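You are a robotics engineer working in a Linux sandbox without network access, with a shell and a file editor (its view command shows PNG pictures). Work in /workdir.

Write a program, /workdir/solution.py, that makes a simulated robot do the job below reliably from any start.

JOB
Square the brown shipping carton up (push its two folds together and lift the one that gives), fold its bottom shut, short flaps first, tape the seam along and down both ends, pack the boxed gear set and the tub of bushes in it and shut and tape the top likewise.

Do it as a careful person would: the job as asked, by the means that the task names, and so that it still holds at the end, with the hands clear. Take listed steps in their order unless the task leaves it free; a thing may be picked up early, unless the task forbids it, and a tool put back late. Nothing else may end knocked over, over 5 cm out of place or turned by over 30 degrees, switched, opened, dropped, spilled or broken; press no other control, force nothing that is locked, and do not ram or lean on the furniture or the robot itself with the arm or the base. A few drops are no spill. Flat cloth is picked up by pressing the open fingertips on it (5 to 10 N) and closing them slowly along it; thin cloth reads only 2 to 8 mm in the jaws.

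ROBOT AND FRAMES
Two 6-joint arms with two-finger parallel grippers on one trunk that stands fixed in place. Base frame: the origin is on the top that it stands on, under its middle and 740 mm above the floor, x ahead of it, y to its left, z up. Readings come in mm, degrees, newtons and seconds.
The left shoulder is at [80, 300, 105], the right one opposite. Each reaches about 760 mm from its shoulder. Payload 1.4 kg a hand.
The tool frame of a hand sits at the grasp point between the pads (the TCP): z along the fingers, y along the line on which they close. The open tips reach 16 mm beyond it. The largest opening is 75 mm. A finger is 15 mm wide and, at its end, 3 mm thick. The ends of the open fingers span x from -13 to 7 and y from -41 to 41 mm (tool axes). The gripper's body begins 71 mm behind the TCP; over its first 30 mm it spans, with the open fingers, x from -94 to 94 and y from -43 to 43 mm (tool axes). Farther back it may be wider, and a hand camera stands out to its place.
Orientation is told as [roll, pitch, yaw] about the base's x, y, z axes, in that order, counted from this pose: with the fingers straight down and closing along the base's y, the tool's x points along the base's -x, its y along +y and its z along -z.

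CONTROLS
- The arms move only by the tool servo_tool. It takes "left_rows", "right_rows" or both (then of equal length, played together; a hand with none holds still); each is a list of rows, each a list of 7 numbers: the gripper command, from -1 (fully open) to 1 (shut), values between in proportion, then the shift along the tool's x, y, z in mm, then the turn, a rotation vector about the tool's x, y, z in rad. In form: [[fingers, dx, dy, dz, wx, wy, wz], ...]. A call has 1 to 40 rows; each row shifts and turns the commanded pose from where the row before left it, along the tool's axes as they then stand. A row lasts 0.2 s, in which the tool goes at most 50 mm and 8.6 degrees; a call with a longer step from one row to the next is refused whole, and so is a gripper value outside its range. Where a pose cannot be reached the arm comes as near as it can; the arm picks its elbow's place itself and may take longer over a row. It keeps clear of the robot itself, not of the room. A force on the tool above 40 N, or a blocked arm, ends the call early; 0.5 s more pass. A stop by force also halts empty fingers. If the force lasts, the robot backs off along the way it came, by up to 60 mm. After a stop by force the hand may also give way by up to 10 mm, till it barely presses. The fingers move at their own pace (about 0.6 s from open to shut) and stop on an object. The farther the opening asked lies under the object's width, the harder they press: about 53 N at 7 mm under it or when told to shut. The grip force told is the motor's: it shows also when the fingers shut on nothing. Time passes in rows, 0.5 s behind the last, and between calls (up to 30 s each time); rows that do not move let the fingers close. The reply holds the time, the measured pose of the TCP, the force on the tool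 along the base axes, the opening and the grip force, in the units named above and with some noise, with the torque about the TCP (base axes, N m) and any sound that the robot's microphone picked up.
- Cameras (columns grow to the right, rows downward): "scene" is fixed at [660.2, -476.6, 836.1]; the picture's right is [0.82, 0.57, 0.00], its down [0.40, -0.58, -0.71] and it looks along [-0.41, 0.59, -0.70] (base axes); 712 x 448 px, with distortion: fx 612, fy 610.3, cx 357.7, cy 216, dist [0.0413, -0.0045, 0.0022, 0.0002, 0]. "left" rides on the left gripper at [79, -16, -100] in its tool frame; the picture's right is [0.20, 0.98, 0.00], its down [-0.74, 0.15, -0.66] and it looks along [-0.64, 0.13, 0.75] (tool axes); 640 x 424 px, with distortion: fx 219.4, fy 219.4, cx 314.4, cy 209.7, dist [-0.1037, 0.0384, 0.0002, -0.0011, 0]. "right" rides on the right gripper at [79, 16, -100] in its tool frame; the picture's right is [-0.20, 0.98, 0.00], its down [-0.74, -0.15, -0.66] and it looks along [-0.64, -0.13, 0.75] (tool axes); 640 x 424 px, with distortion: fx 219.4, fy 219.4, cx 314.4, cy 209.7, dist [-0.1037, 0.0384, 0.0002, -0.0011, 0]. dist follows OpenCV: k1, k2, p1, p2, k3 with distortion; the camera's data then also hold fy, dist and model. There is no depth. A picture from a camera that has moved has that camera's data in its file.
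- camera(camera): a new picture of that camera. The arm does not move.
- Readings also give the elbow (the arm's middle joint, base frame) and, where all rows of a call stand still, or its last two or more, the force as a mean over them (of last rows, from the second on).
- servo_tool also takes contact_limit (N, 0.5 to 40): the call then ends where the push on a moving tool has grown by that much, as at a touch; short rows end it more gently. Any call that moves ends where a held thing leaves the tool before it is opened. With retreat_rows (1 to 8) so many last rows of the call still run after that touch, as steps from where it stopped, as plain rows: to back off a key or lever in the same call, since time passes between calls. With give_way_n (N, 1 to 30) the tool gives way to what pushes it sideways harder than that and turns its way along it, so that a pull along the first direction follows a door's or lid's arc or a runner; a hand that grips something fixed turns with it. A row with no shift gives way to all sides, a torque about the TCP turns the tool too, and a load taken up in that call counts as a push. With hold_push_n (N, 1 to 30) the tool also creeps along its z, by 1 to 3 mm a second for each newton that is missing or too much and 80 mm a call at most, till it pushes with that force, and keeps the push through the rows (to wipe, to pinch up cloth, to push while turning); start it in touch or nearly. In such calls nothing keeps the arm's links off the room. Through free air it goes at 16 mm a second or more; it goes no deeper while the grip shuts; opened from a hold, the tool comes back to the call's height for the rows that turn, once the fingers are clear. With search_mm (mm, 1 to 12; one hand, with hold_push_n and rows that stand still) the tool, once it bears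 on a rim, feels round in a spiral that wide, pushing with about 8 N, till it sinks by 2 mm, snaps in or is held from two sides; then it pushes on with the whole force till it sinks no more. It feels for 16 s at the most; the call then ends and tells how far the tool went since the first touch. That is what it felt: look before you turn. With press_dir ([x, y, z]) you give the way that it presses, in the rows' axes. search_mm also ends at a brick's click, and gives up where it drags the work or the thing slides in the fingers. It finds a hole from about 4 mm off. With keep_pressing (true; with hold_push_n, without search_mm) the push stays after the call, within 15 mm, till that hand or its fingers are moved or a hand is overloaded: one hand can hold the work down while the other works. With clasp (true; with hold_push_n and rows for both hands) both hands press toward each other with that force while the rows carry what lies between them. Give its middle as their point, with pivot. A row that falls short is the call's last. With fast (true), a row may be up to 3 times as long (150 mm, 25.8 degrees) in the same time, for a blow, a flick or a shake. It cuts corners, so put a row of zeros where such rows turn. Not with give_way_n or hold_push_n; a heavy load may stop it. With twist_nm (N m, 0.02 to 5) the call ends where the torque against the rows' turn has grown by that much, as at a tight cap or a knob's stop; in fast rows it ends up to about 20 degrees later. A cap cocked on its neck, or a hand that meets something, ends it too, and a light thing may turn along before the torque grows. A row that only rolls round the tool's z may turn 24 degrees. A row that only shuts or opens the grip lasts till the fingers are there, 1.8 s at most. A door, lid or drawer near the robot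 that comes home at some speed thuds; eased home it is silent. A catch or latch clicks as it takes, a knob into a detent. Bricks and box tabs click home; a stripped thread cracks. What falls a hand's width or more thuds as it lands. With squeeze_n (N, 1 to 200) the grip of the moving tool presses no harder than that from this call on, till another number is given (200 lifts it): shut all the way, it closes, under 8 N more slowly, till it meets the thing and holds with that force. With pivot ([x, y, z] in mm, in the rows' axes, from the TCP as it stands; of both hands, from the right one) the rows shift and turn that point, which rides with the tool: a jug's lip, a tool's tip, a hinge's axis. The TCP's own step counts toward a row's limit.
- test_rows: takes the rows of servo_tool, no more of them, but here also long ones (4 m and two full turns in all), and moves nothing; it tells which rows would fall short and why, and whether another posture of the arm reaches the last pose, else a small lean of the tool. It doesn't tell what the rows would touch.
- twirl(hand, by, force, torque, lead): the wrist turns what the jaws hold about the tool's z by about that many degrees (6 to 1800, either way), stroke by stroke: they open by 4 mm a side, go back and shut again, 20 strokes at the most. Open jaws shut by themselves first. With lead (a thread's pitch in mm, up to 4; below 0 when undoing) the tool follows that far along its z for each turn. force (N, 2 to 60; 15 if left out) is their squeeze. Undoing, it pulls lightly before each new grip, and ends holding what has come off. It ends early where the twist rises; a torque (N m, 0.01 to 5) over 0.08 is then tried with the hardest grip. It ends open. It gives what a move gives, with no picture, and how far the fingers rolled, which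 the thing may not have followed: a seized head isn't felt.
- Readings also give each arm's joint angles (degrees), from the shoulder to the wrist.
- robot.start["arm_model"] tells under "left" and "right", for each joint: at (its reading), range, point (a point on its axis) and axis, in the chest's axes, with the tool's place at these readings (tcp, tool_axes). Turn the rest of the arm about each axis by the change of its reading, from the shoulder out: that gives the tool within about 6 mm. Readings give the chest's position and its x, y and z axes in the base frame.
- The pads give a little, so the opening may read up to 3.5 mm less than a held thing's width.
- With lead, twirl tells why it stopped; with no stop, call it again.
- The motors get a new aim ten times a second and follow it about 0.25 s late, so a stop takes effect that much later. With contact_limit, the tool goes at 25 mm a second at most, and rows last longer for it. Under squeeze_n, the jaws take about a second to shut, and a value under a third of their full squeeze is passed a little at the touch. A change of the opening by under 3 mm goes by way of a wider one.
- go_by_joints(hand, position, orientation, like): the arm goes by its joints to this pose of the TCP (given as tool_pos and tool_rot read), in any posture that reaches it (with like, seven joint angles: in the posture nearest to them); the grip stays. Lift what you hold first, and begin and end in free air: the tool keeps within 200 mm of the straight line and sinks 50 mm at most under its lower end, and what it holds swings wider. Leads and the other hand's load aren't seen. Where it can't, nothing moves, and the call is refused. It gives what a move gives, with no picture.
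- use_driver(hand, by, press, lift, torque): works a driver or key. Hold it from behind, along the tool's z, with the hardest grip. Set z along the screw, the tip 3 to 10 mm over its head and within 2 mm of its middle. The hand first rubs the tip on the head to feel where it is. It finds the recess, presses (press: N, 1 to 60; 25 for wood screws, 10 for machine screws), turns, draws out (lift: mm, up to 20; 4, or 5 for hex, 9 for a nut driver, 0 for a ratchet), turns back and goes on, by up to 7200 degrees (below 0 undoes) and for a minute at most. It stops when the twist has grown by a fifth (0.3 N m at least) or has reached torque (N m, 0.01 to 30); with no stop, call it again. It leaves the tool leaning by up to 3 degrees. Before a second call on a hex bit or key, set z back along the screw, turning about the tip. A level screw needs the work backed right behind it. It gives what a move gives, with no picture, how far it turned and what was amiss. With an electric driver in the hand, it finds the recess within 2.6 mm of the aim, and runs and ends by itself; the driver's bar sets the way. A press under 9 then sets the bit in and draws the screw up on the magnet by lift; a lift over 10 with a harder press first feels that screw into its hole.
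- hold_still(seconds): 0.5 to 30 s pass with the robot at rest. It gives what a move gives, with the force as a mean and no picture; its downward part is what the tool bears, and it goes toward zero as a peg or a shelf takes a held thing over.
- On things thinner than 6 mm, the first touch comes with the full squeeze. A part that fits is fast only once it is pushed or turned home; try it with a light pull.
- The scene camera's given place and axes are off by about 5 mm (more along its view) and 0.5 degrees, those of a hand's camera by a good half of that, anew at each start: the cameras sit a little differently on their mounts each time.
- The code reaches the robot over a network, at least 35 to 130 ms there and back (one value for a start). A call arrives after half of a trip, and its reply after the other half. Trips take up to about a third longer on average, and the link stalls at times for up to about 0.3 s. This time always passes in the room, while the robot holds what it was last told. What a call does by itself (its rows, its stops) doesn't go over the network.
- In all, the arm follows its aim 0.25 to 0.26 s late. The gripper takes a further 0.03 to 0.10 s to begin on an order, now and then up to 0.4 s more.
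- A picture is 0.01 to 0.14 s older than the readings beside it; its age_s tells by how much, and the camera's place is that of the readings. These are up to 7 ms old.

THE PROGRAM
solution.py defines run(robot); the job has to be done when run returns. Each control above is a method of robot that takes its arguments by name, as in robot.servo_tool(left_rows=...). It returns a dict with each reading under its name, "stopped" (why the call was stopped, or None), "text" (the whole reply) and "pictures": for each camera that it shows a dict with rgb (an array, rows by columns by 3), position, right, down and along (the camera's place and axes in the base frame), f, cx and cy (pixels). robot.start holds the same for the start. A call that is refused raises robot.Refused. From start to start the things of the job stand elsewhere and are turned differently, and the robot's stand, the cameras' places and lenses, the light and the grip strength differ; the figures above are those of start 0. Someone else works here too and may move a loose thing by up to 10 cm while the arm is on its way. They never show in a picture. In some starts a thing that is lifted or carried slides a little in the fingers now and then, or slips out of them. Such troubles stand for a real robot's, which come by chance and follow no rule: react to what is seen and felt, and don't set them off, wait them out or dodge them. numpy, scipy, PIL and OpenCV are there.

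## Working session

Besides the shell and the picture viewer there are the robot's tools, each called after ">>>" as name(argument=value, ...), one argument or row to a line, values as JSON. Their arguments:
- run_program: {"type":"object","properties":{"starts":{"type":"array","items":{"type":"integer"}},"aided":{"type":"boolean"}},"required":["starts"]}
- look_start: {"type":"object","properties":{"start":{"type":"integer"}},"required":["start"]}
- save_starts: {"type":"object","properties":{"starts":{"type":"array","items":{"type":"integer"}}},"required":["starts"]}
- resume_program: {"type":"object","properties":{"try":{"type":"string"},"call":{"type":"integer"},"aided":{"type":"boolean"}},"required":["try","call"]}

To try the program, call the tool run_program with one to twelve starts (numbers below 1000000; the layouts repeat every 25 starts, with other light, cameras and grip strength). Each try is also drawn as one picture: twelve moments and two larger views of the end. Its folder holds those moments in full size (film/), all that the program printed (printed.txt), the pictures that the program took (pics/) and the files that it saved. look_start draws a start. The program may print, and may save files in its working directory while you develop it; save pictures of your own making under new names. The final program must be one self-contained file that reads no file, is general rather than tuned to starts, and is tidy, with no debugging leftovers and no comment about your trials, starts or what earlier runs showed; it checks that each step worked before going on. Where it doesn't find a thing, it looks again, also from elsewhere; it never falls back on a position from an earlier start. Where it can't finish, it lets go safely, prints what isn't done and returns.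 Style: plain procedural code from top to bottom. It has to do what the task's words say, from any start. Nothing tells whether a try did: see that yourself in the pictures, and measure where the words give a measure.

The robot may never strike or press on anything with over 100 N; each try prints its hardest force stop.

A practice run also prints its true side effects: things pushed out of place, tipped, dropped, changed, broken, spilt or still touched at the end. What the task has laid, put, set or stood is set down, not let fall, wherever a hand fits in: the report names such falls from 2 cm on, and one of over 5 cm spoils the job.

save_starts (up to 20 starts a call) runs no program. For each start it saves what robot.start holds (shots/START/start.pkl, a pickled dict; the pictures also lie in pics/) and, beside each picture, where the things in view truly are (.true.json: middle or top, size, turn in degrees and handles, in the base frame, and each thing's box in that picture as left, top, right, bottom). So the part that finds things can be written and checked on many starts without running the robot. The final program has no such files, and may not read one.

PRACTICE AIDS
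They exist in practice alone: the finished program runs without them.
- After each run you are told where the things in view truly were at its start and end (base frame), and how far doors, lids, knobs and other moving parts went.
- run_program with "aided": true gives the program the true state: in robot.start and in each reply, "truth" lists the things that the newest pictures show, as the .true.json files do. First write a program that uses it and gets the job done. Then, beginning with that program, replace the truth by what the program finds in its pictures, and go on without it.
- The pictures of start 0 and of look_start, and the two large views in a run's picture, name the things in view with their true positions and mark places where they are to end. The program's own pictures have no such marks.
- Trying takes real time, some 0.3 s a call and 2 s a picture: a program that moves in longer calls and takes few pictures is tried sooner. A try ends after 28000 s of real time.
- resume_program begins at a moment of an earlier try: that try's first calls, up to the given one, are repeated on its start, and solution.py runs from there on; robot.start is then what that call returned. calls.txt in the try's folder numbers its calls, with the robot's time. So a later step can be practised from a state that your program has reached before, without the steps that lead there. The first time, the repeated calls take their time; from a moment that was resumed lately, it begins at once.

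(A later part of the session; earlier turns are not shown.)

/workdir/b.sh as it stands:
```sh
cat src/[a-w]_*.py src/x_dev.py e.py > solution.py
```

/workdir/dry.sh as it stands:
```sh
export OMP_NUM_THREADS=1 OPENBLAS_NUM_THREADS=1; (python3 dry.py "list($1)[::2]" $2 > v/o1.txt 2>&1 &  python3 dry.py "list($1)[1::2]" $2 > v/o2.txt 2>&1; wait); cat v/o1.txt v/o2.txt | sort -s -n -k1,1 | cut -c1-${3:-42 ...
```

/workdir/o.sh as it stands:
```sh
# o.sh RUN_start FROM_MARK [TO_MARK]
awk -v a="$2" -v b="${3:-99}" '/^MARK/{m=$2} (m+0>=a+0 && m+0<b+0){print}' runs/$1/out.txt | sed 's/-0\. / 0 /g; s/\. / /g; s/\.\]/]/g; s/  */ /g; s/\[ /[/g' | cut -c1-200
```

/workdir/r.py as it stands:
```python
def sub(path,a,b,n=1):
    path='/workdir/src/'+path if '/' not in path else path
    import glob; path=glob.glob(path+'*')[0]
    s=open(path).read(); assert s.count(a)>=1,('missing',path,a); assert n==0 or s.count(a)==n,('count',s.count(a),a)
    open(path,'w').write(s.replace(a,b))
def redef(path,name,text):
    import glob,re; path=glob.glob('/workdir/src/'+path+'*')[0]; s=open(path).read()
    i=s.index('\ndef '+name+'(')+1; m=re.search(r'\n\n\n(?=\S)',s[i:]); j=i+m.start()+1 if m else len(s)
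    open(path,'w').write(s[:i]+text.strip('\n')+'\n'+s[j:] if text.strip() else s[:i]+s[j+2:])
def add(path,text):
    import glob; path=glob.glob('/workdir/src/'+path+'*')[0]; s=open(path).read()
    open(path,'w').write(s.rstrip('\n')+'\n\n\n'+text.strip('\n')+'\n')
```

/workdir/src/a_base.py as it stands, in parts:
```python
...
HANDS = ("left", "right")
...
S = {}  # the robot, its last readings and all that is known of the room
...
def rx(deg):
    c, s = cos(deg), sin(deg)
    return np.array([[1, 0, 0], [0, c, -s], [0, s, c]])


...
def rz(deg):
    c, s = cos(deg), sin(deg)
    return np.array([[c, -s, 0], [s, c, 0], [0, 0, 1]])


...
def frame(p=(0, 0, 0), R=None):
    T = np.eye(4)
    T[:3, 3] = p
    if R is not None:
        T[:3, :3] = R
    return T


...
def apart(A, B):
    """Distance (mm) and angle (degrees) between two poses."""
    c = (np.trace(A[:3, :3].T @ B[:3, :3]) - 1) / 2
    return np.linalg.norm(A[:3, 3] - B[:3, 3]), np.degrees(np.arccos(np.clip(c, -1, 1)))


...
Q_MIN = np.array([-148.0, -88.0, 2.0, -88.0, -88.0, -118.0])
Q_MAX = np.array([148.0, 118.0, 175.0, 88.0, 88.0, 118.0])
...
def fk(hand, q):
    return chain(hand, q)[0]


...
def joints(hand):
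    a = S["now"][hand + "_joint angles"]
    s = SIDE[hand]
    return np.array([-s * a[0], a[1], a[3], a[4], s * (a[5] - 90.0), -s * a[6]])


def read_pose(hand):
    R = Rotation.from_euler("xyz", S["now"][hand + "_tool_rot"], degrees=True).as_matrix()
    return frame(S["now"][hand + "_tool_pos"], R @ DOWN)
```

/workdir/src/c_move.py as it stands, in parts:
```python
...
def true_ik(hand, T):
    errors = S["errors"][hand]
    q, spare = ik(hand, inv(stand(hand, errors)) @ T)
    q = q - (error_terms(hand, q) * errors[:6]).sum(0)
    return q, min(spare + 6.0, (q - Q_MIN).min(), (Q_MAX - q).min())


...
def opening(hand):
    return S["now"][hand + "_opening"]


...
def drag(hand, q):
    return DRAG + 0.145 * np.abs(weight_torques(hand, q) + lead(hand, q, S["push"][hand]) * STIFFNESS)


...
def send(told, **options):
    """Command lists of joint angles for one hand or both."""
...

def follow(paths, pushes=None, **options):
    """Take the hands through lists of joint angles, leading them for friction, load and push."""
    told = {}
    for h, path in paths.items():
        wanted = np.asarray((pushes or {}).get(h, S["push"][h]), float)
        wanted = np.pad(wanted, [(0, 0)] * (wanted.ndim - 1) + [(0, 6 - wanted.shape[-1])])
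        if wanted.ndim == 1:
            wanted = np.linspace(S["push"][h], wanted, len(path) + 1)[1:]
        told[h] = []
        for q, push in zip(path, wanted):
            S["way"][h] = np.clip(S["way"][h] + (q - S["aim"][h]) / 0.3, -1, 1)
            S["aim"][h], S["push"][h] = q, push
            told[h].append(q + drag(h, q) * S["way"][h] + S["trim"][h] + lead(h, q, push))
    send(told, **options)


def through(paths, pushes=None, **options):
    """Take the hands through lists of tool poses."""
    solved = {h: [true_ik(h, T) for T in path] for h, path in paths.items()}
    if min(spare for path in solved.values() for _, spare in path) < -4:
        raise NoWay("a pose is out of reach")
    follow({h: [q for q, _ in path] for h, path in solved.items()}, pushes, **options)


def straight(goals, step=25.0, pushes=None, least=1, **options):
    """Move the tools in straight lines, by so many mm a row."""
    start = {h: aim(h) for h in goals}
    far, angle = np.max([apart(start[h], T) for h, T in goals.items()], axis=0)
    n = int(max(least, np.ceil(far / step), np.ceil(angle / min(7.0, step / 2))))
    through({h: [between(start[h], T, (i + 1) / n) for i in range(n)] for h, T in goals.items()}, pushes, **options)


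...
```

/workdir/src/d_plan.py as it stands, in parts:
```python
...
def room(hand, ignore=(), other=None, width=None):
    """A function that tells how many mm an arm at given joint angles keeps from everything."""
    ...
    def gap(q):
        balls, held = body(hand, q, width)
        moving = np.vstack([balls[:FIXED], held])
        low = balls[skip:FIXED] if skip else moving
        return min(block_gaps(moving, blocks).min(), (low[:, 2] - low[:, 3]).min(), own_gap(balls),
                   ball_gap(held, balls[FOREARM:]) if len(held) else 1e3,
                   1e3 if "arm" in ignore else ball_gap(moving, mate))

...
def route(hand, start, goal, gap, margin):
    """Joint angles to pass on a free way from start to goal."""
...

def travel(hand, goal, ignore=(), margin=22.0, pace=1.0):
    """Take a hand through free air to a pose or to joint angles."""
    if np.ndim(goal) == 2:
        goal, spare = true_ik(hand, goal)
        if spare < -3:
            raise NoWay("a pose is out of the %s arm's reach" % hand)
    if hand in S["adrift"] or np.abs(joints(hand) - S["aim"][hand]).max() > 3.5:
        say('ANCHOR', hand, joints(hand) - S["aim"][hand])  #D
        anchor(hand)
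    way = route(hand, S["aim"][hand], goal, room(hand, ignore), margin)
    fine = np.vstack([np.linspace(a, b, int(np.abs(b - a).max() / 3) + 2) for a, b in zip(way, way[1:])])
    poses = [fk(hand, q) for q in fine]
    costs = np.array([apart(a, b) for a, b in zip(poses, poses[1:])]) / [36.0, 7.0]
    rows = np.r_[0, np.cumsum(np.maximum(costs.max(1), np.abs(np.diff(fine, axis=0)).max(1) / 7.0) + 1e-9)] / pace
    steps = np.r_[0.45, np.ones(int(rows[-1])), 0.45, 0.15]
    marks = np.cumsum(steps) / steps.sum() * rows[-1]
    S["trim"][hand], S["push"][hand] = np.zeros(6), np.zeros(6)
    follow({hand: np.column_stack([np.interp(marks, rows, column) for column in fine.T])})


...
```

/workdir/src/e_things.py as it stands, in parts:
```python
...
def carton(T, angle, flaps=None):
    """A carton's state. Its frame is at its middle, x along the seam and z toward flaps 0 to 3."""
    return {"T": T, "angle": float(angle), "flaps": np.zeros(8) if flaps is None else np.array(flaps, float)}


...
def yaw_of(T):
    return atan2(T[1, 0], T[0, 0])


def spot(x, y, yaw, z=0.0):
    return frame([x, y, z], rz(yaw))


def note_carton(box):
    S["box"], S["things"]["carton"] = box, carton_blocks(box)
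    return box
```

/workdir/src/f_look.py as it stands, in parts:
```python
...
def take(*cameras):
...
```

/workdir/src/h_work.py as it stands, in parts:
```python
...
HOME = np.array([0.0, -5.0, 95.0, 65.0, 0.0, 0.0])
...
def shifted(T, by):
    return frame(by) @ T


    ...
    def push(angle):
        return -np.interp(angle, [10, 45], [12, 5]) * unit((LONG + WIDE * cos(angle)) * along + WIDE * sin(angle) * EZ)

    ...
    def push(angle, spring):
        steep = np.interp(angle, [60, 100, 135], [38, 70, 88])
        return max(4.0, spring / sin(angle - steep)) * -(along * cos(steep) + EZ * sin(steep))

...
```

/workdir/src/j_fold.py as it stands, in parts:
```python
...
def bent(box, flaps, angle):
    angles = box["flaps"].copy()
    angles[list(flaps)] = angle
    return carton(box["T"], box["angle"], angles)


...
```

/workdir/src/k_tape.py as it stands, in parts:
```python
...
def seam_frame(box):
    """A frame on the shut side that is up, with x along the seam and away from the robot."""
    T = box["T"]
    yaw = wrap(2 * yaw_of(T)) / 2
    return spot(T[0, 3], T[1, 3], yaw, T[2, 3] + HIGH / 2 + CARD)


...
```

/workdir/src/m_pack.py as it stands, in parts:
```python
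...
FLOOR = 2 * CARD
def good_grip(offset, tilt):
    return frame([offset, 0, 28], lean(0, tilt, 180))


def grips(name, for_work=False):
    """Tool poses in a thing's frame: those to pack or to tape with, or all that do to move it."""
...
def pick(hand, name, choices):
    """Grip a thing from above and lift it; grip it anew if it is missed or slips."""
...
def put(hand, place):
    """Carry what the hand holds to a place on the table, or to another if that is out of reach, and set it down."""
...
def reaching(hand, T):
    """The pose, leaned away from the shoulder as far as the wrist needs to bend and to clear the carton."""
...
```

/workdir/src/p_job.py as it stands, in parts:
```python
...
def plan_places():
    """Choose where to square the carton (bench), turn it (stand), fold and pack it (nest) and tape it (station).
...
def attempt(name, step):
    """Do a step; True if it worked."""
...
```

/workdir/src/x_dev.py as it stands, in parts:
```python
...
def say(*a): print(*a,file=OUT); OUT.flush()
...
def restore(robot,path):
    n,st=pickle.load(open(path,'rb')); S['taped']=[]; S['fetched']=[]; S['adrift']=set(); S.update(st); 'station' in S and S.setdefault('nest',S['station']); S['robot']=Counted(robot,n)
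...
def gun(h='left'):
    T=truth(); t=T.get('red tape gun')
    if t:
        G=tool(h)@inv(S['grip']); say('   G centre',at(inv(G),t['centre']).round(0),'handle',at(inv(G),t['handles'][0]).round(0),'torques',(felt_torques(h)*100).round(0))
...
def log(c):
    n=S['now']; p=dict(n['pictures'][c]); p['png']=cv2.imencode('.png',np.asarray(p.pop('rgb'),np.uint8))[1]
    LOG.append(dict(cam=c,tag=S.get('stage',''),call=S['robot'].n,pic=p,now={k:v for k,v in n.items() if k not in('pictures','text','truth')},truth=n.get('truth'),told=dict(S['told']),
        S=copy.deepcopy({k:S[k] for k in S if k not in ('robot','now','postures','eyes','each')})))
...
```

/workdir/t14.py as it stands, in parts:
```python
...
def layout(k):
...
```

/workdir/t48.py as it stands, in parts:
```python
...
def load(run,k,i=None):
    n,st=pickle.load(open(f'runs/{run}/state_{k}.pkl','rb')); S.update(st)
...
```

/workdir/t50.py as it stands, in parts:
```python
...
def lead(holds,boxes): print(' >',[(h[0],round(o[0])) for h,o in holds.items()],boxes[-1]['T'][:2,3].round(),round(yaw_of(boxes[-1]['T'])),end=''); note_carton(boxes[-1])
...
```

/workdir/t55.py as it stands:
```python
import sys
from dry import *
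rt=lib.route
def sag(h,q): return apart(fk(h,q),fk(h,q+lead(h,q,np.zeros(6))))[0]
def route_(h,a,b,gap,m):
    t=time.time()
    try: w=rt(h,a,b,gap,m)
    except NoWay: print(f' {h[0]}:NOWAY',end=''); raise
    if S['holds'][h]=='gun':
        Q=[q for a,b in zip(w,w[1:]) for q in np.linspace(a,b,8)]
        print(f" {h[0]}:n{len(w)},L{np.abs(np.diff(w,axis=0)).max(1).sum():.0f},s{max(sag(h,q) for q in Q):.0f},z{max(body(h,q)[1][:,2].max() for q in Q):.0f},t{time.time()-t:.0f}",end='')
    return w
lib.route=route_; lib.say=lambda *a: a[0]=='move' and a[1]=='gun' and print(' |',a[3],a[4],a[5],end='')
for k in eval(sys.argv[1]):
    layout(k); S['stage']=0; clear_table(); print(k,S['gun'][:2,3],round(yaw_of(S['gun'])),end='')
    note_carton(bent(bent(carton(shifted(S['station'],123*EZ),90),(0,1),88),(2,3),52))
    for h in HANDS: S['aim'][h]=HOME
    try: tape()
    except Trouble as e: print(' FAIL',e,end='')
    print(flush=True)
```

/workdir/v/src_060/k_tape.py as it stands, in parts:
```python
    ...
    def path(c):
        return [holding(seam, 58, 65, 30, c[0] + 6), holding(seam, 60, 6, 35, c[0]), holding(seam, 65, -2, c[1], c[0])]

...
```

```bash
cd /workdir && grep -a "MARK [12] " runs/089_start30/out.txt; cat > e.py <<'E'
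def trial(robot):
    restore(robot,'/workdir/runs/089_start30/state_1.pkl')
    pick('right','gun',[grips('gun')[1]])
    travel('left',HOME+[25,-20,15,0,0,0])
    def lag(): say('lag',np.array(apart(S['cmd']['right'],read_pose('right'))),S['told']['right']-joints('right'),S['now']['right_ft_force'])
    q=np.array([45.8,-15.9,88,30.2,12.6,-14.7])
    def go():
        travel('right',q+[0,0,10,20,0,0],pace=0.7); lag()
        for d in ([0,0,0,0,0,0],[0,-5,-8,-10,0,0],[0,0,0,0,0,0],[0,15,10,-10,0,0],[0,10,0,-20,0,0]):
            follow({'right':np.linspace(S['aim']['right'],q+d,6)[1:]}); lag()
    if not attempt('go',go):
        say(S['now']['text']); attempt('let go',let_go)
    else: put('right',S['gun'])
E
sh b.sh
```

```text
MARK 1 call 53 t 112.1
MARK 2 call 99 t 218.1
```

>>> resume_program(
  try="089_start30",
  call=53,
  aided=true,
)

```text
start 30: the program ran to its end; ended at 162 s after 31 calls; force stops 0; side effects: none; picture: runs/094_start30/film.png
truly, at the start (base frame, mm): brown shipping carton middle [153.0, -117.0, 2.0], turned -109.0 degrees; boxed gear set middle [87.0, 91.0, 18.0], turned 99.0 degrees; brown shipping carton inside top [114.0, -103.0, 79.0], turned -109.0 degrees; tub of bushes middle [185.0, 147.0, 19.0], turned 144.0 degrees; brown shipping carton back top flap middle [187.0, -286.0, 11.0], turned to 0.0 degrees (shut 90.0, open 0.0); carton leaflet middle [447.0, -184.0, 133.0], turned -92.0 degrees; brown shipping carton front top flap middle [235.0, -144.0, 2.0], turned to 0.0 degrees (shut 90.0, open 0.0); brown shipping carton left top flap middle [241.0, -115.0, 8.0], turned to 0.0 degrees (shut 90.0, open 0.0); brown shipping carton back wall middle [105.0, -259.0, 11.0], turned to 178.0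 degrees (shut 90.0, open 0.0); red tape gun middle [254.0, -521.0, 29.0], turned -8.0 degrees; brown shipping carton left wall middle [163.0, -88.0, 8.0], turned to 2.0 degrees (shut 90.0, open 0.0); brown shipping carton back bottom flap middle [24.0, -231.0, 11.0], turned to 0.0 degrees (shut 90.0, open 0.0); brown shipping carton front bottom flap middle [72.0, -89.0, 2.0], turned to 0.0 degrees (shut 90.0, open 0.0); brown shipping carton left bottom flap middle [85.0, -62.0, 8.0], turned to 0.0 degrees (shut 90.0, open 0.0); blue motor lead middle [149.0, 520.0, 3.0]
truly, at the end (base frame, mm): boxed gear set middle [87.0, 91.0, 18.0], turned 99.0 degrees; brown shipping carton inside top [114.0, -103.0, 79.0], turned -109.0 degrees; tub of bushes middle [185.0, 147.0, 19.0], turned 144.0 degrees; brown shipping carton back top flap middle [187.0, -286.0, 11.0], turned to 0.0 degrees (shut 90.0, open 0.0); blue motor lead middle [149.0, 520.0, 3.0]; carton leaflet middle [447.0, -184.0, 133.0], turned -92.0 degrees; brown shipping carton back wall middle [105.0, -259.0, 11.0], turned to 178.0 degrees (shut 90.0, open 0.0); brown shipping carton front top flap middle [235.0, -144.0, 2.0], turned to 0.0 degrees (shut 90.0, open 0.0); brown shipping carton left top flap middle [241.0, -115.0, 8.0], turned to 0.0 degrees (shut 90.0, open 0.0); brown shipping carton back bottom flap middle [24.0, -231.0, 11.0], turned to 0.0 degrees (shut 90.0, open 0.0); brown shipping carton left wall middle [163.0, -88.0, 8.0], turned to 2.0 degrees (shut 90.0, open 0.0); stepper driver unit middle [160.0, 785.0, 17.0], turned -90.0 degrees; brown shipping carton front bottom flap middle [72.0, -89.0, 2.0], turned to 0.0 degrees (shut 90.0, open 0.0); red tape gun middle [232.0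, -799.0, 29.0], turned 30.0 degrees; brown shipping carton left bottom flap middle [85.0, -62.0, 8.0], turned to 0.0 degrees (shut 90.0, open 0.0)
truly, parts that move: brown shipping carton back top flap turns from 90 (shut) to 0 (open) degrees: 0 at the start, 0 to 0 on the way, 0 at the end; brown shipping carton front top flap turns from 90 (shut) to 0 (open) degrees: 0 at the start, 0 to 0 on the way, 0 at the end; brown shipping carton left top flap turns from 90 (shut) to 0 (open) degrees: 0 at the start, 0 to 0 on the way, 0 at the end; brown shipping carton back wall turns from 90 (shut) to 0 (open) degrees: 178 at the start, 178 to 178 on the way, 178 at the end; brown shipping carton left wall turns from 90 (shut) to 0 (open) degrees: 2 at the start, 2 to 2 on the way, 2 at the end; brown shipping carton back bottom flap turns from 90 (shut) to 0 (open) degrees: 0 at the start, 0 to 0 on the way, 0 at the end; brown shipping carton front bottom flap turns from 90 (shut) to 0 (open) degrees: 0 at the start, 0 to 0 on the way, 0 at the end; brown shipping carton left bottom flap turns from 90 (shut) to 0 (open) degrees: 0 at the start, 0 to 0 on the way, 0 at the end
Could not go: the robot stopped short (stopped in row 27 (right hand): the held thing left the tool; the commanded pose is now the measured one)
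Could not let go: the gun is not to be seen
```

```bash
cd /workdir && sh o.sh 094_start30 0
```

```text
find gun [232.8 -525.4] -7 [0.5 -1.8 -3.5] 0.72 0.75
hold gun 21.9
grip [2 -8 -2] 0.78 [2.2 0.5 0.1 0 1.8 -0.2] 0.9 [-62.2 -17.5 27.8] -4.2
 G centre [24 7 30] handle [-70 -11 31] torques [28 -41 -1 10 4 6]
 ! 65 ['heard: thud', 'stopped in row 27 (right hand): the held thing left the tool; the commanded pose is now the measured one']
EXC Trouble('the robot stopped short (stopped in row 27 (right hand): the held thing left the tool; the commanded pose is now the measured one)') attempt:2577 > go:2748 > travel:579 > follow:384 > sen
t: 135.2
left_tool_pos: [268.1, 396.1, 194.7]
left_tool_rot: [0.0, -30.2, 24.8]
left_ft_force: [0.0, -0.3, 0.6]
left_wrist_torque: [0.01, 0.01, -0.01]
left_opening: 74.7
left_grasp_force: 0.0
left_joint angles: [-24.8, -25.2, 0.0, 110.3, 64.7, 90.0, 0.0]
left_elbow: [-23.7, 260.3, 342.6]
right_tool_pos: [335.6, -560.1, 397.2]
right_tool_rot: [-54.2, -57.1, 5.8]
right_ft_force: [0.3, 1.0, -2.8]
right_wrist_torque: [0.01, -0.02, 0.1]
right_opening: 0.0
right_grasp_force: 41.6
right_joint angles: [-32.8, -11.1, 0.0, 79.1, 41.7, 109.2, -21.0]
right_elbow: [35.1, -282.1, 361.9]
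right joints allow a turn about the tool's z of: [140.0, -90.0]
chest position: [0.1, -0.0, 104.9]
chest axes: [[1.0, 0.0, 0.0], [0.0, 1.0, 0.0], [0.0, 0.0, 1.0]]
heard: thud
stopped in row 27 (right hand): the held thing left the tool; the commanded pose is now the measured one
hold gun 0.0
ANCHOR right [0 -0.8 -0.7 -5.2 -0.7 0.5]
find gun [50 -385] 80 [0 0 0] 0.18 0.0
find gun [70 315] 88 [0 0 0] 0.12 0.0
find gun [360 265] -4 [0 0 0] 0.11 0.0
find gun [155 -305] 120 [0 0 0] 0.16 0.0
EXC Trouble('the gun is not to be seen') attempt:2577 > let_go:2569 > seek:1202
real 55 cpu 4 MB 162
```

```bash
cd /workdir && cat > t54.py <<'E'
from lib import *
for f in sorted(glob.glob('runs/08[3-9]_start*/log.pkl')):
    try: L=pickle.load(open(f,'rb'))
    except: continue
    g={h:[e['now'][h+'_grasp_force'] for e in L if e['S'].get('holds',{}).get(h)=='gun'] for h in HANDS}
    t=open(f.replace('log.pkl','out.txt')).read()
    if g['left'] or g['right']: print(f[5:16].replace('start',''),[round(np.median(v)) for v in g.values() if v],sum('left the tool' in l for l in t.split('\n') if l.startswith('  !')),t.count('thud'),end=' | ')
E
python3 t54.py; echo; sh o.sh 089_start30 4 5 | grep -a -B12 -A8 "! 290" | cut -c1-150; sh o.sh 089_start30 9 | grep -a -A10 "! 828" | cut -c1-120
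```

```text
083_6/ [53, 53] 0 0 | 084_26 [54] 0 0 | 084_28 [51] 0 0 | 084_37 [55, 55] 0 0 | 084_42 [56] 0 0 | 084_46 [56] 0 0 | 087_25 [53] 0 0 | 087_27 [50] 0 0 | 087_29 [53, 53] 0 0 | 087_30 [55] 0 0 | 087_32 [54] 0 0 | 087_33 [59] 0 0 | 087_40 [54, 54] 1 0 | 087_42 [56] 0 0 | 087_48 [56] 0 0 | 089_30 [55, 55] 2 1 | 089_32 [54] 0 0 | 089_34 [53] 0 0 | 089_35 [57] 0 0 | 089_36 [53] 0 0 | 089_37 [55, 55] 0 0 | 089_38 [55] 0 0 | 089_39 [53] 0 0 | 089_42 [56] 0 0 | 089_48 [56, 56] 0 0 | 
 V 0.74 [247 95 121] yaw -137 a 88 [87 92 54 55 1 0 0 0] | err [-14 -6 -2] 0.7 0.3 [-5 -1 1 2 0 0 0 -1]
move gun right [177 -110.6] -15 13
find gun [232.7 -522.9] -8 [5.1 1.3 0.3] 0.72 0.79
hold gun 21.9
grip [-8 -16 27] 0.31 [1.8 0 -0.8 0 -0.1 -0.4] 0.27 [-59.9 -17.1 38.7] 22.9
 G centre [16 7 83] handle [-68 -12 41] torques [57 23 -82 14 12 16]
hold gun 21.9
find gun [251.2 -517.2] -5 [-1.5 0.6 -1.4] 0.73 0.81
find gun [250.7 -515.8] -5 [-0.7 1.3 -0.3] 0.75 0.74
hold gun 21.9
grip [4 -8 18] 0.35 [1.5 0.7 -0.2 -0.1 -1.4 -0.3] 0.39 [-65.7 -17.8 26.8] 12.6
 G centre [15 6 56] handle [-73 -13 30] torques [38 57 -101 21 9 -5]
 ! 290 ['stopped in row 11 (right hand): the held thing left the tool; the commanded pose is now the measured one']
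EXC Trouble('the robot stopped short (stopped in row 11 (right hand): the held thing left the tool; the commanded pose is now the measured one)') atte
hold gun 0.1
ANCHOR right [-0.2 0.2 -0.3 -2.9 0 -1.1]
find gun [294.3 -588.9] 6 [4.4 0.5 -1.7] 0.94 0.88
 V 0.83 [245 97 121] yaw -136 a 87 [87 88 55 54 1 -1 1 1] | err [-16 -4 -2] 0.4 -0.6 [-6 -4 1 1 0 -1 0 0]
easiest left 25 [-80 57 -60]
easiest right 26 [90 57 -135]
slack 4.5
 ! 828 ['stopped in row 7 (right hand): the arm was blocked; the commanded pose is now the measured one']
EXC Trouble('the robot stopped short (stopped in row 7 (right hand): the arm was blocked; the commanded pose is now the 
hold gun 21.7
ANCHOR right [0 0 0 0 0 0]
 ! 830 ['heard: thud']
 ! 831 ['stopped in row 3 (right hand): the held thing left the tool; the commanded pose is now the measured one']
EXC Trouble('the robot stopped short (stopped in row 3 (right hand): the held thing left the tool; the commanded pose is
move gun right [140.8 -83.6] 130 16
ANCHOR right [0.1 -0.1 -0.1 -0.5 -0.1 0 ]
find gun [360.6 -612.3] 52 [3.2 -8 4.7] 0.35 0.61
find gun [367.9 -611.2] 56 [2.2 -1.3 0 ] 0.67 0.49
```

```bash
cd /workdir && grep -a -B6 -A3 "left the tool" runs/087_start40/out.txt | cut -c1-160 | head -12; cat > e.py <<'E'
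def trial(robot):
    restore(robot,'/workdir/runs/089_start30/state_1.pkl')
    pick('right','gun',[grips('gun')[1]])
    travel('left',HOME+[25,-20,15,0,0,0])
    global follow
    f0=follow
    def follow(paths,pushes=None,**o):
        p=paths['right']
        for i in range(0,len(p),4):
            f0({'right':p[i:i+4]}); take('right'); say(i+4,joints('right'),round(room('right')(joints('right'))),opening('right'),np.array(apart(S['cmd']['right'],read_pose('right')))); gun('right')
    q=np.array([45.8,-15.9,88,30.2,12.6,-14.7])
    def go():
        travel('right',q+[0,0,10,20,0,0],pace=0.7)
        for d in ([0,0,0,0,0,0],[0,-5,-8,-10,0,0],[0,0,0,0,0,0],[0,15,10,-10,0,0],[0,10,0,-20,0,0]):
            follow({'right':np.linspace(S['aim']['right'],q+d,5)[1:]})
    attempt('go',go)
E
sh b.sh
```

```text
bend 92 [-5. -3.]
   T  [256.  88. 123.] rpy [  -0.   -0. -140.] a 87.6 [91. 91. 90. 90.  0.  0.  0.  1.]
   V 0.7 [252.  93. 121.] yaw -140 a 85 [85. 89. 52. 53.  2.  2.  0.  3.] | err [-5.  4. -2.] 0.1 -1.9 [-6 -2 -2  0  2  2  0  2]
MARK 4 call 234 t 519.7
move gun right [ 220. -120.] -165
find gun [ 132.4 -517.7] 17 [-1.6  3.1  3. ] 0.31 0.65
  ! 246 ['stopped in row 7 (right hand): the held thing left the tool; the commanded pose is now the measured one']
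EXC Trouble('the robot stopped short (stopped in row 7 (right hand): the held thing left the tool; the commanded pose is now the measured one)') attempt:2477 > 
hold gun 0.0
find gun [ 135.2 -527.2] 17 [ 1.1  2.6 -3.1] 0.81 0.64
   V 0.73 [250.  92. 121.] yaw -139 a 87 [89. 90. 52. 53.  2.  0.  0.  3.] | err [-7.  4. -2.] 0.5 -0.6 [-2 -1 -1 -1  2  0  0  2]
```

>>> resume_program(
  try="089_start30",
  call=53,
  aided=true,
)

```text
start 30: the program ran to its end; ended at 151 s after 38 calls; force stops 0; side effects: order gun is still touched; order gun does not stay where it was left; picture: runs/095_start30/film.png
truly, at the start (base frame, mm): brown shipping carton middle [153.0, -117.0, 2.0], turned -109.0 degrees; boxed gear set middle [87.0, 91.0, 18.0], turned 99.0 degrees; brown shipping carton inside top [114.0, -103.0, 79.0], turned -109.0 degrees; tub of bushes middle [185.0, 147.0, 19.0], turned 144.0 degrees; brown shipping carton back top flap middle [187.0, -286.0, 11.0], turned to 0.0 degrees (shut 90.0, open 0.0); carton leaflet middle [447.0, -184.0, 133.0], turned -92.0 degrees; brown shipping carton front top flap middle [235.0, -144.0, 2.0], turned to 0.0 degrees (shut 90.0, open 0.0); brown shipping carton left top flap middle [241.0, -115.0, 8.0], turned to 0.0 degrees (shut 90.0, open 0.0); brown shipping carton back wall middle [105.0, -259.0, 11.0], turned to 178.0 degrees (shut 90.0, open 0.0); red tape gun middle [254.0, -521.0, 29.0], turned -8.0 degrees; brown shipping carton left wall middle [163.0, -88.0, 8.0], turned to 2.0 degrees (shut 90.0, open 0.0); brown shipping carton back bottom flap middle [24.0, -231.0, 11.0], turned to 0.0 degrees (shut 90.0, open 0.0); brown shipping carton front bottom flap middle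 [72.0, -89.0, 2.0], turned to 0.0 degrees (shut 90.0, open 0.0); brown shipping carton left bottom flap middle [85.0, -62.0, 8.0], turned to 0.0 degrees (shut 90.0, open 0.0); blue motor lead middle [149.0, 520.0, 3.0]
truly, at the end (base frame, mm): brown shipping carton middle [153.0, -117.0, 2.0], turned -109.0 degrees; boxed gear set middle [87.0, 91.0, 18.0], turned 99.0 degrees; brown shipping carton inside top [114.0, -103.0, 79.0], turned -109.0 degrees; tub of bushes middle [185.0, 147.0, 19.0], turned 144.0 degrees; red tape gun middle [309.0, 22.0, 402.0], turned 93.0 degrees; blue motor lead middle [149.0, 520.0, 3.0]; blue plug middle [25.0, 494.0, 7.0], turned 90.0 degrees; blue plug middle [25.0, 546.0, 7.0], turned 90.0 degrees; carton leaflet middle [447.0, -184.0, 133.0], turned -92.0 degrees; brown shipping carton left top flap middle [241.0, -115.0, 8.0], turned to 0.0 degrees (shut 90.0, open 0.0); brown shipping carton front top flap middle [235.0, -144.0, 2.0], turned to 0.0 degrees (shut 90.0, open 0.0); brown shipping carton left wall middle [163.0, -88.0, 8.0], turned to 2.0 degrees (shut 90.0, open 0.0); brown shipping carton left bottom flap middle [85.0, -62.0, 8.0], turned to 0.0 degrees (shut 90.0, open 0.0); brown shipping carton front bottom flap middle [72.0, -89.0, 2.0], turned to 0.0 degrees (shut 90.0, open 0.0); stepper driver unit middle [160.0, 785.0, 17.0], turned -90.0 degrees
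truly, parts that move: brown shipping carton back top flap turns from 90 (shut) to 0 (open) degrees: 0 at the start, 0 to 0 on the way, 0 at the end; brown shipping carton front top flap turns from 90 (shut) to 0 (open) degrees: 0 at the start, 0 to 0 on the way, 0 at the end; brown shipping carton left top flap turns from 90 (shut) to 0 (open) degrees: 0 at the start, 0 to 0 on the way, 0 at the end; brown shipping carton back wall turns from 90 (shut) to 0 (open) degrees: 178 at the start, 178 to 178 on the way, 178 at the end; brown shipping carton left wall turns from 90 (shut) to 0 (open) degrees: 2 at the start, 2 to 2 on the way, 2 at the end; brown shipping carton back bottom flap turns from 90 (shut) to 0 (open) degrees: 0 at the start, 0 to 0 on the way, 0 at the end; brown shipping carton front bottom flap turns from 90 (shut) to 0 (open) degrees: 0 at the start, 0 to 0 on the way, 0 at the end; brown shipping carton left bottom flap turns from 90 (shut) to 0 (open) degrees: 0 at the start, 0 to 0 on the way, 0 at the end
Could not go: the robot stopped short (stopped in row 5 (right hand): the arm was blocked; the commanded pose is now the measured one)
```

```bash
cd /workdir && sh o.sh 095_start30 0 | sed 's/torques.*//' | tail -n +5 | paste - - | cut -c1-250
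```

```text
4 [-49.2 3.9 102 56 0.3 -35.8] 72 21.9 [34.8 7.9]	 G centre [24 7 26] handle [-70 -11 26] 
8 [-44.2 0.7 97.4 46.6 1.7 -25.3] 100 21.9 [47.2 9.6]	 G centre [23 10 23] handle [-71 -7 21] 
12 [-46.2 -3.5 89.4 44.6 -8.4 -23.4] 127 21.9 [53 10.9]	 G centre [22 13 26] handle [-71 -5 24] 
16 [-49.6 -6.4 81.4 44.1 -19.3 -22.9] 122 21.9 [55.1 11.5]	 G centre [20 15 30] handle [-73 -3 28] 
20 [-47.2 -8.5 76.3 44.3 -25.4 -22.7] 119 21.9 [36.2 8.9]	 G centre [19 14 30] handle [-75 -4 28] 
24 [-34.5 -9.2 78.4 45.1 -20.4 -21.9] 121 21.9 [28.4 7.3]	 G centre [19 14 23] handle [-75 -4 22] 
28 [-21.9 -10.1 81.2 45.9 -14.9 -20.8] 93 21.9 [28.6 7.2]	 G centre [18 11 18] handle [-75 -8 16] 
32 [-9 -10.7 84 46.7 -9.9 -19.5] 55 21.9 [28 7.1]	 G centre [17 5 14] handle [-76 -12 13] 
36 [4.2 -12.3 88.2 47.1 -5 -18.3] 34 21.9 [32 7.3]	 G centre [16 0 12] handle [-77 -18 11] 
40 [17.1 -13.4 91 47.8 0.4 -17.2] 41 21.9 [28.2 6.6]	 G centre [14 -5 13] handle [-80 -24 11] 
44 [30.3 -14.2 94 48.6 6 -16.3] 80 21.9 [27.2 6.3]	 G centre [13 -10 14] handle [-81 -28 13] 
48 [43.8 -15.2 96.9 49.4 11.4 -15 ] 128 21.9 [24.8 6 ]	 G centre [9 -13 18] handle [-84 -31 17] 
52 [45.8 -15.5 97.7 49.4 12.2 -14.6] 128 21.9 [25.4 6 ]	 G centre [9 -14 19] handle [-83 -32 18] 
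 ! 91 ['stopped in row 5 (right hand): the arm was blocked; the commanded pose is now the measured one']	EXC Trouble('the robot stopped short (stopped in row 5 (right hand): the arm was blocked; the commanded pose is now the measured one)') attempt:2
real 64 cpu 2 MB 149	
```

```bash
cd /workdir && sed -n '166,310p' src/g_find.py
```

```text
    """How far each point lies within the table's edge."""
    top, half = S["table"]
    return (half - np.abs(at(inv(top), points)[..., :2])).min(-1)


def look_round():
    """Measure the robot's errors and find all things."""
    views, middle = survey()
    flat, share = calibrate(views, flat_at(middle))
    middle = on_table(flat["T"])
    if slot_darkness(views, middle @ spot(0, 0, 180)) > slot_darkness(views, middle):
        flat, share = calibrate(views, flat_at(middle @ spot(0, 0, 180)))
    found = {name: find(views, name, (220, 0), (280, 700)) for name in OUTLINES}
    if share < 0.8 or any(T is None for T in found.values()):
        raise Trouble("not all things are seen clearly")
    S["things"] = {}
    note_carton(flat)
    for name, T in found.items():
        note(name, T)
    S["gun's place"] = found["gun"]
    map_table(views)


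def seek(name):
    """Look over the whole table for a loose thing that is not where it was."""
    for middle in (S[name][:3, 3], [200, 0, 0], [200, 450, 0], [200, -450, 0]):
        hands = [h for h in HANDS if SIDE[h] * middle[1] > -100 and not len(S["held"][h])]
        for h in hands:
            watch(h, border(110, 110, 20) + middle, aside=60 * (len(hands) - 1) or -999)
        T = find(shaded(take("scene", *hands), S["things"]["carton"]), name, (220, 0), (280, 700))
        if T is not None:
            return note(name, T)
    raise Trouble("the %s is not to be seen" % name)


# ---------------------------------------------------------------- following the carton

def varied(box, x):
    """The carton shifted, turned and sheared, and with its flaps bent, by the parts of x."""
    T, angle = box["T"], box["angle"] + x[3]
    rise = abs(T[2, 1]) * WIDE / 2 * (sin(angle) - sin(box["angle"]))
    return carton(frame(T[:3, 3] + [x[0], x[1], rise], rz(x[2]) @ T[:3, :3]), angle, box["flaps"] + x[4:])


def loose_flaps(box):
    """The flaps that are on top and not taped, long ones first."""
    return [k for k in (2, 3, 0, 1, 6, 7, 4, 5) if box["T"][2, 2] * (1 if k < 4 else -1) > 0.5 and k not in S["taped"]]


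def carton_points(box):
    return np.vstack([at(T, lattice([-1, 0, 1], 0, [-1, 0, 1]) * (half - 4)) for T, half in carton_blocks(box)])


def flap_angle(views, box, k):
    """The angle at which a flap's rim lies on edges in the views, with card just inside it."""
    others = carton_blocks(box)
    w = others.pop(4 + k)[1][0]
    rim = np.vstack([lattice(np.linspace(6 - w, w - 6, 14), -CARD / 2, FLAP), lattice([-w, w], -CARD / 2, [35, 50, 65])])
    inward = np.where(rim[:, 2:] == FLAP, -EZ, -np.sign(rim[:, :1]) * EX)
    angles = np.arange(-30, 120, 2.0)
    points, inner, along = (np.array([at(flap_frame(box, k, a), p) for a in angles])
                            for p in (rim, rim + 7 * inward, rim + np.cross(inward, EY)))
    scores = -np.abs(angles - box["flaps"][k]) / 150
    for view in views:
        eye, uv = view["T"][:3, 3], project(view, points)
        far = np.linalg.norm(points - eye, axis=2)
        free = first_hit(eye, unit(points - eye).reshape(-1, 3), others)[0].reshape(far.shape) > far - 3
        normal = unit(project(view, along) - uv + 1e-9)[..., ::-1] * [-1, 1]
        line = uv + np.array([-1.8, 0, 1.8])[:, None, None, None] * normal
        contrast = np.tanh(np.ptp(sample(view["light"], line), axis=0) / 0.25 + np.ptp(sample(view["warmth"], line), axis=0) / 80)
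        card = suit(view, "card orange", project(view, inner))
        scores += min(2 * view["f"] / far.mean(), 1) * (seen(view, points, uv) * free * (contrast - 0.25 - 0.7 * (1 - card))).mean(1)
    return angles[scores.argmax()]


def cover_card(views, box, span):
    """The carton, shifted, turned and sheared till it covers most of the card in the views and least of all else."""
    worths = []
    for view in views:
        far = np.linalg.norm((view["T"] - box["T"])[:3, 3])
        card = likeness(view, "card orange")[::COARSE, ::COARSE] / 255
        worths.append((2 * card - 1) * (view["depth"] > far) * view["rays"][..., 2] ** 2 * (far / view["f"]) ** 2)

    def covered(box):
        corners = np.array([at(T, CORNERS * half) for T, half in carton_blocks(box)])
        masks = [np.zeros(worth.shape, np.uint8) for worth in worths]
        for view, mask in zip(views, masks):
            for uv in (project(view, corners) * 16 / COARSE).astype(np.int32):
                cv2.fillConvexPoly(mask, cv2.convexHull(uv), 1, shift=4)
        return sum((mask * worth).sum() for mask, worth in zip(masks, worths))

    best = covered(box)
    for spread in np.geomspace(span / 2.5, 3, 450):
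        trial = varied(box, np.r_[spread * RANDOM.normal(size=4) * RANDOM.choice([0.2, 1], 4) * [1, 1, 0.5, 0.7], np.zeros(8)])
        score = covered(trial) if 10 < trial["angle"] < 160 else best
        if score > best:
            best, box = score, trial
    return box


def fit_carton(views, box, span):
    """The carton as the views show it, starting from a guess, and how well that fits."""
    here, flat = on_table(box["T"]), box["angle"] < 10
    if flat:
        box = flat_at(locate(views, LOOKS["flat"], here[:2, 3], (span, span), yaw_of(here) + np.arange(-0.3 * span, 0.3 * span + 1, 3)))
    else:
        box = cover_card(views, box, span)
    bends = [6 if k in loose_flaps(box) else 0.001 if k in S["taped"] else 1 for k in range(8)]
    doubt = np.r_[10, 10, 5, np.array([6.0] + bends) * (0.001 if flat else 1)]
    for reaches in ((16, 11, 7), (7, 5, 4)):
        x, share = fit(views, lambda x: carton_blocks(varied(box, x)), "card orange", doubt, reaches, not flat)
        box = varied(box, x)
        for k in loose_flaps(box) if reaches[0] > 10 else []:
            covered = k % 4 < 2 and box["flaps"][k // 4 * 4 + np.array([2, 3])].max() > 70
            box["flaps"][k] = 90 if covered else flap_angle(views, box, k)
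    return box, share * (-3 < box["angle"] < 150)


def fit_shut(views, box):
    """The carton as the views show it, if it is near its place and its flaps are as known; and how well that fits."""
    def near(x):
        return varied(box, np.r_[x, np.zeros(8)])

    x, share = fit(views, lambda x: carton_blocks(near(x)), "card orange", [8, 8, 4, 3], (18, 13, 9, 6, 4))
    return near(x), share


def observe(others=(), hands=HANDS):
    """Look at the carton and note its state; others are further states that it may be in."""
    views = []
    if abs(S["box"]["T"][2, 2]) < 0.5 and not S["taped"]:
        others = [*others, *(lying(low_fold(S["box"]), a) for a in (FLAT, 65, 45, 95, 25))]
    for steep, span, enough in ((38, 110, 0.52), (60, 250, 0.36)):
        for h in hands:
            watch(h, carton_points(S["box"])[::3], steep, 130)
        views += take("scene", *hands)
        best = (None, 0.0)
        for guess in (S["box"], *others):
            if best[1] < 0.75:
                best = max(best, fit_carton(views, guess, span), key=lambda found: found[1])
        judge(*best)  #D
        if best[1] > enough:
            return note_carton(best[0])
    raise Trouble("the carton is not seen as it should be")
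```

```bash
cd /workdir && cat > ed.py <<'E'
from r import *
sub('d_','''def travel(hand, goal, ignore=(), margin=22.0, pace=1.0):
''','''def low_route(hand, start, goal, gap, margin):
    """A route on which a load hangs under the wrist as far as there is room for that."""
    def sag(q):
        return apart(fk(hand, q), fk(hand, q + lead(hand, q, np.zeros(6))))[0]

    most = max(24, sag(start), sag(goal)) + 3
    with suppress(NoWay):
        return route(hand, start, goal, lambda q: min(gap(q), margin + 6 * (most - sag(q))), margin)
    return route(hand, start, goal, gap, margin)


def travel(hand, goal, ignore=(), margin=22.0, pace=1.0):
''')
sub('d_','''    way = route(hand, S["aim"][hand], goal, room(hand, ignore), margin)
''','''    loaded = S["load"][hand][0] > 0
    way = (low_route if loaded else route)(hand, S["aim"][hand], goal, room(hand, ignore), margin)
''')
sub('d_','''    follow({hand: np.column_stack([np.interp(marks, rows, column) for column in fine.T])})
''','''    path = np.column_stack([np.interp(marks, rows, column) for column in fine.T])
    for part in np.array_split(path, 1 + loaded * len(path) // 32):
        follow({hand: part}, relax=loaded)
''')
sub('c_','''def follow(paths, pushes=None, **options):
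    """Take the hands through lists of joint angles, leading them for friction, load and push."""
''','''def follow(paths, pushes=None, relax=False):
    """Take the hands through lists of joint angles, leading them for friction, load and push.

    Relax takes the lead for friction off at the end, since an arm that rests far behind its command counts as blocked.
    """
''')
sub('c_','''lead(h, q, push))
    send(told, **options)
''','''lead(h, q, push))
        if relax:
            told[h].append(told[h][-1] - 1.3 * drag(h, path[-1]) * S["way"][h])
    send(told)
''')
sub('c_','def through(paths, pushes=None, **options):','def through(paths, pushes=None):')
sub('c_','solved.items()}, pushes, **options)','solved.items()}, pushes)')
sub('c_','pushes=None, least=1, **options):','pushes=None, least=1):')
sub('c_','goals.items()}, pushes, **options)','goals.items()}, pushes)')
sub('g_','''[200, 450, 0], [200, -450, 0]):''','''[200, 500, 0], [200, -500, 0]):''')
sub('g_','''S["things"]["carton"]), name, (220, 0), (280, 700))''','''S["things"]["carton"]), name, (240, middle[1] / 2), (320, 700))''')
E
python3 ed.py; grep -n "contact_limit\|squeeze_n\|ignore=" src/[a-w]*.py | cut -c1-150
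sed -i 's/^rt=lib.route/rt=lib.low_route/; s/^lib.route=route_/lib.low_route=route_/' t55.py
export OMP_NUM_THREADS=1 OPENBLAS_NUM_THREADS=1; python3 t55.py "[4,5,6,12,5]" > v/o1.txt & python3 t55.py "[15,22,23,24,0,8,17]" > v/o2.txt; wait; cat v/o1.txt v/o2.txt
```

```text
src/d_plan.py:38:def room(hand, ignore=(), other=None, width=None):
src/d_plan.py:112:def travel(hand, goal, ignore=(), margin=22.0, pace=1.0):
src/d_plan.py:144:def ease(hand, T, shapes, width=0.0, mate=None, ignore=None):
src/h_work.py:21:        jaws(widths, squeeze_n=200)
src/m_pack.py:50:    low, high = (ease(hand, P, S["things"]["carton"], 60.0 if name == "gun" else 75.0, ignore=name) for P in poses)
src/m_pack.py:79:    jaws({hand: 60.0 if name == "gun" else 75.0}, squeeze_n=200)
src/m_pack.py:148:        jaws({hand: 0.0}, squeeze_n=200 if name == "gun" else 35)
4 [ 239. -456.] 14 | [217. -95.] -173 17 r:n11,L107,s13,z161,t1 l:n5,L73,s42,z568,t1 l:n10,L134,s45,z464,t5 r:n7,L107,s13,z113,t0
5 [ 232. -523.] -8 | [ 179. -111.] -15 13 r:n14,L165,s26,z373,t1 l:n7,L125,s44,z569,t1 l:n8,L164,s50,z478,t5 r:n14,L295,s27,z530,t2
6 [ 245. -465.] 13 | [ 207. -100.] -174 15 r:n9,L191,s22,z426,t1 l:n8,L83,s41,z570,t1 l:n10,L175,s26,z531,t3 r:n10,L149,s18,z255,t0
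12 [ 174. -465.] -2 | [ 230. -108.] -1 18 r:n9,L131,s19,z212,t1 l:n9,L121,s43,z569,t1 l:n9,L185,s45,z416,t5 r:n13,L161,s24,z325,t1
5 [ 232. -523.] -8 | [ 178. -111.] -15 13 r:n12,L217,s24,z234,t2 l:n9,L129,s44,z568,t1 l:n13,L234,s58,z610,t4 r:n9,L158,s26,z370,t1
15 [ 135. -520.] 18 | [ 242. -119.] -148 19 r:n9,L139,s10,z165,t1 l:n6,L84,s45,z570,t1 l:n17,L204,s27,z449,t3 r:n10,L136,s13,z235,t1
22 [ 297. -374.] 0 | [190. -96.] -9 24 r:n2,L81,s8,z121,t0 l:n7,L112,s33,z566,t1 l:n8,L204,s42,z573,t5 r:n2,L82,s10,z112,t0
23 [ 168. -532.] 22 | [ 178. -117.] -178 16 r:n8,L127,s12,z164,t1 l:n5,L72,s41,z567,t1 l:n7,L132,s54,z641,t6 r:n6,L129,s12,z113,t1
24 [ 180. -513.] 28 | [ 200. -100.] -179 18 r:n8,L125,s12,z122,t1 l:n9,L79,s43,z562,t0 l:n13,L157,s26,z552,t1 r:n9,L162,s25,z303,t1
0 [115. 497.] -158 l:n9,L127,s42,z562,t1 l:n7,L119,s26,z365,t1
8 [183. 493.] -170 l:n10,L98,s42,z566,t1 l:n11,L186,s26,z368,t1
17 [ 28. 522.] -171 l:n7,L145,s40,z569,t1 l:n8,L139,s27,z435,t1
```

```bash
cd /workdir && echo "def trial(robot): steps(robot)" > e.py && sh b.sh && python3 -m pyflakes solution.py 2>&1 | head; sh dry.sh "range(25)" 3 260
```

```text
python3.13: No module named pyflakes
0 t 23  
1 t 19  
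2 t 19  
3 t 18  
4 t 39  
5 t 44  4:bring_gun:polel=-3 4:set_down:polel=-2 4:release:polel=-1
6 t 40  4:bring_gun:polel=-9 8:trap_short_flaps.meet:leafr=-2
7 t 19  
8 t 22  4:bring_gun:polel=0
9 t 18  4:bring_gun:polel=1 9:hold_flaps.trav:arms=2
10 t 20  
11 t 21  
12 t 44  4:bring_gun:polel=-9
13 t 19  4:bring_gun:polel=-4
14 t 18  
15 t 34  1:pick:arms=0 4:bring_gun:polel=-8
16 t 17  
17 t 25  
18 t 16  
19 t 18  
20 t 17  
21 t 20  4:bring_gun:polel=1
22 t 26 FAIL 6 a pose is out of the left arm's reach pack>lower_in>travel 
23 t 39  
24 t 34  
```

```bash
cd /workdir && cat > t56.py <<'E'
import sys
from dry import *
for k in (22,5,6,0):
  layout(k); S['stage']=0; plan_places(); print(k,S['station'][:2,3],S['nest'][:2,3],yaw_of(S['nest']),S['packer'])
  for dx,dy,dw in [(0,0,0),(-10,10,0),(-10,10,5),(-10,10,-5),(10,-10,0)]:
    note_carton(bent(carton(shifted(S['nest'],[dx,dy,52])@frame(R=rz(dw)@rx(180)),90),range(4),90)); seam=seam_frame(S['box'])
    for hand,end in ((S['packer']['gear set'],0),('left',180)):
        out=[]
        for x,z in [(48, 205), (52, 153), (62, 135), (62, 85), (56, 50),(56,0)]:
            T0=spot(*seam[:2, 3], yaw_of(seam) + end, FLOOR) @ frame([x, 0, z]) @ good_grip(0, 38); T=reaching(hand,T0)
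            q,sp=true_ik(hand,T); out.append(f"{apart(T,T0)[1]:.0f}/{sp:.0f}")
            if z==205: q0=q
        print('  ',hand[0],*out,q0,end='')
    print()
print(Q_MIN,Q_MAX)
E
python3 t56.py
```

```text
22 [202. 146.] [202. 100.] 47.0 {'gear set': 'left', 'tub': 'left'}
   l 44/-2 44/-1 14/5 0/6 0/7 44/1 [ -66.  -24.  106.   71.   51. -120.]   l 12/6 0/7 0/13 0/24 0/31 4/42 [-49. -11.  91.  82. -42.  78.]
   l 44/-4 44/-3 44/0 0/6 0/6 44/-2 [ -68.  -26.  107.   74.   52. -122.]   l 12/6 0/7 0/13 0/24 0/31 4/39 [-49. -14.  93.  82. -42.  78.]
   l 44/-11 44/-10 44/-7 44/-7 44/-9 44/-9 [ -68.  -24.  104.   79.   50. -129.]   l 8/6 0/10 0/16 0/28 0/35 0/41 [-50. -13.  92.  82. -40.  71.]
   l 44/3 18/7 10/6 0/9 0/12 10/10 [ -68.  -27.  109.   69.   53. -115.]   l 16/5 4/6 0/9 0/20 0/27 6/37 [-49. -15.  94.  83. -44.  85.]
   l 44/0 44/1 12/6 0/7 0/7 10/5 [ -65.  -21.  105.   68.   50. -118.]   l 12/7 0/7 0/13 0/24 0/31 4/42 [-49.  -8.  88.  81. -42.  79.]
5 [250.  92.] [250.  92.] 40.0 {'gear set': 'left', 'tub': 'left'}
   l 16/5 4/5 0/7 0/18 0/25 8/26 [-52.  -4.  84.  83.  42. -95.]   l 22/7 10/7 4/6 0/14 0/21 10/23 [-40.  -6.  87.  81. -44.  99.]
   l 18/7 4/5 0/7 0/18 0/25 8/25 [-52.  -8.  89.  81.  43. -95.]   l 22/6 10/6 4/6 0/14 0/21 10/23 [-39.  -9.  90.  82. -44.  99.]
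   l 22/7 10/7 4/7 0/14 0/20 10/18 [ -53.   -9.   90.   81.   44. -102.]   l 18/6 6/6 0/6 0/18 0/25 8/30 [-40.  -8.  88.  82. -44.  92.]
   l 14/7 0/5 0/11 0/22 0/29 6/32 [-52.  -7.  87.  81.  42. -88.]   l 26/5 14/6 8/6 0/10 0/17 10/16 [-39. -10.  91.  83. -45. 106.]
   l 16/6 4/5 0/7 0/18 0/25 8/26 [-51.  -1.  82.  82.  42. -94.]   l 22/7 10/7 4/6 0/14 0/20 10/23 [-40.  -3.  84.  81. -44.  98.]
6 [250.  92.] [250.  92.] 40.0 {'gear set': 'left', 'tub': 'left'}
   l 20/6 8/5 4/7 0/14 0/21 8/26 [-54.  -6.  88.  82.  44. -95.]   l 24/6 12/5 8/7 0/10 0/17 10/22 [-42.  -7.  89.  82. -45.  99.]
   l 22/7 10/7 4/7 0/14 0/21 8/25 [-55. -10.  92.  81.  45. -96.]   l 26/7 14/7 8/7 0/11 0/18 10/22 [-41. -11.  93.  81. -46. 100.]
   l 26/7 14/6 8/6 0/10 0/17 10/19 [ -56.  -11.   93.   81.   45. -103.]   l 20/5 8/5 2/5 0/14 0/22 8/29 [-42.  -9.  90.  83. -44.  92.]
   l 16/5 6/7 0/7 0/18 0/25 6/32 [-54.  -8.  89.  83.  43. -89.]   l 30/6 18/6 12/6 0/7 0/14 10/16 [-41. -12.  94.  82. -46. 107.]
   l 20/7 8/6 2/5 0/14 0/21 8/26 [-54.  -3.  85.  81.  43. -94.]   l 24/6 12/5 8/7 0/10 0/17 10/22 [-42.  -4.  87.  82. -44.  99.]
0 [250.  92.] [250.  92.] 40.0 {'gear set': 'right', 'tub': 'left'}
   r 0/14 0/31 0/34 0/46 0/54 0/65 [ 64.  32.  40.  74. -16.  22.]   l 22/6 10/6 4/6 0/13 0/20 8/21 [-42.  -7.  88.  82. -45. 100.]
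   r 0/12 0/29 0/33 0/45 0/53 0/64 [ 66.  34.  35.  76. -17.  24.]   l 22/5 10/6 4/6 0/13 0/20 8/21 [-41. -10.  91.  83. -46. 101.]
   r 0/14 0/31 0/35 0/47 0/55 0/65 [ 66.  33.  38.  74. -14.  20.]   l 18/6 6/6 0/6 0/17 0/24 8/28 [-42.  -9.  89.  82. -45.  94.]
   r 0/9 0/27 0/31 0/43 0/52 0/62 [ 66.  36.  33.  79. -20.  28.]   l 28/7 14/5 8/6 0/10 0/16 10/14 [-41. -12.  93.  81. -47. 108.]
   r 0/16 0/32 0/35 0/47 0/55 0/66 [ 62.  30.  43.  72. -15.  21.]   l 22/7 10/6 4/6 0/13 0/20 8/21 [-42.  -4.  86.  81. -45. 100.]
[-148.  -88.    2.  -88.  -88. -118.] [148. 118. 175.  88.  88. 118.]
```

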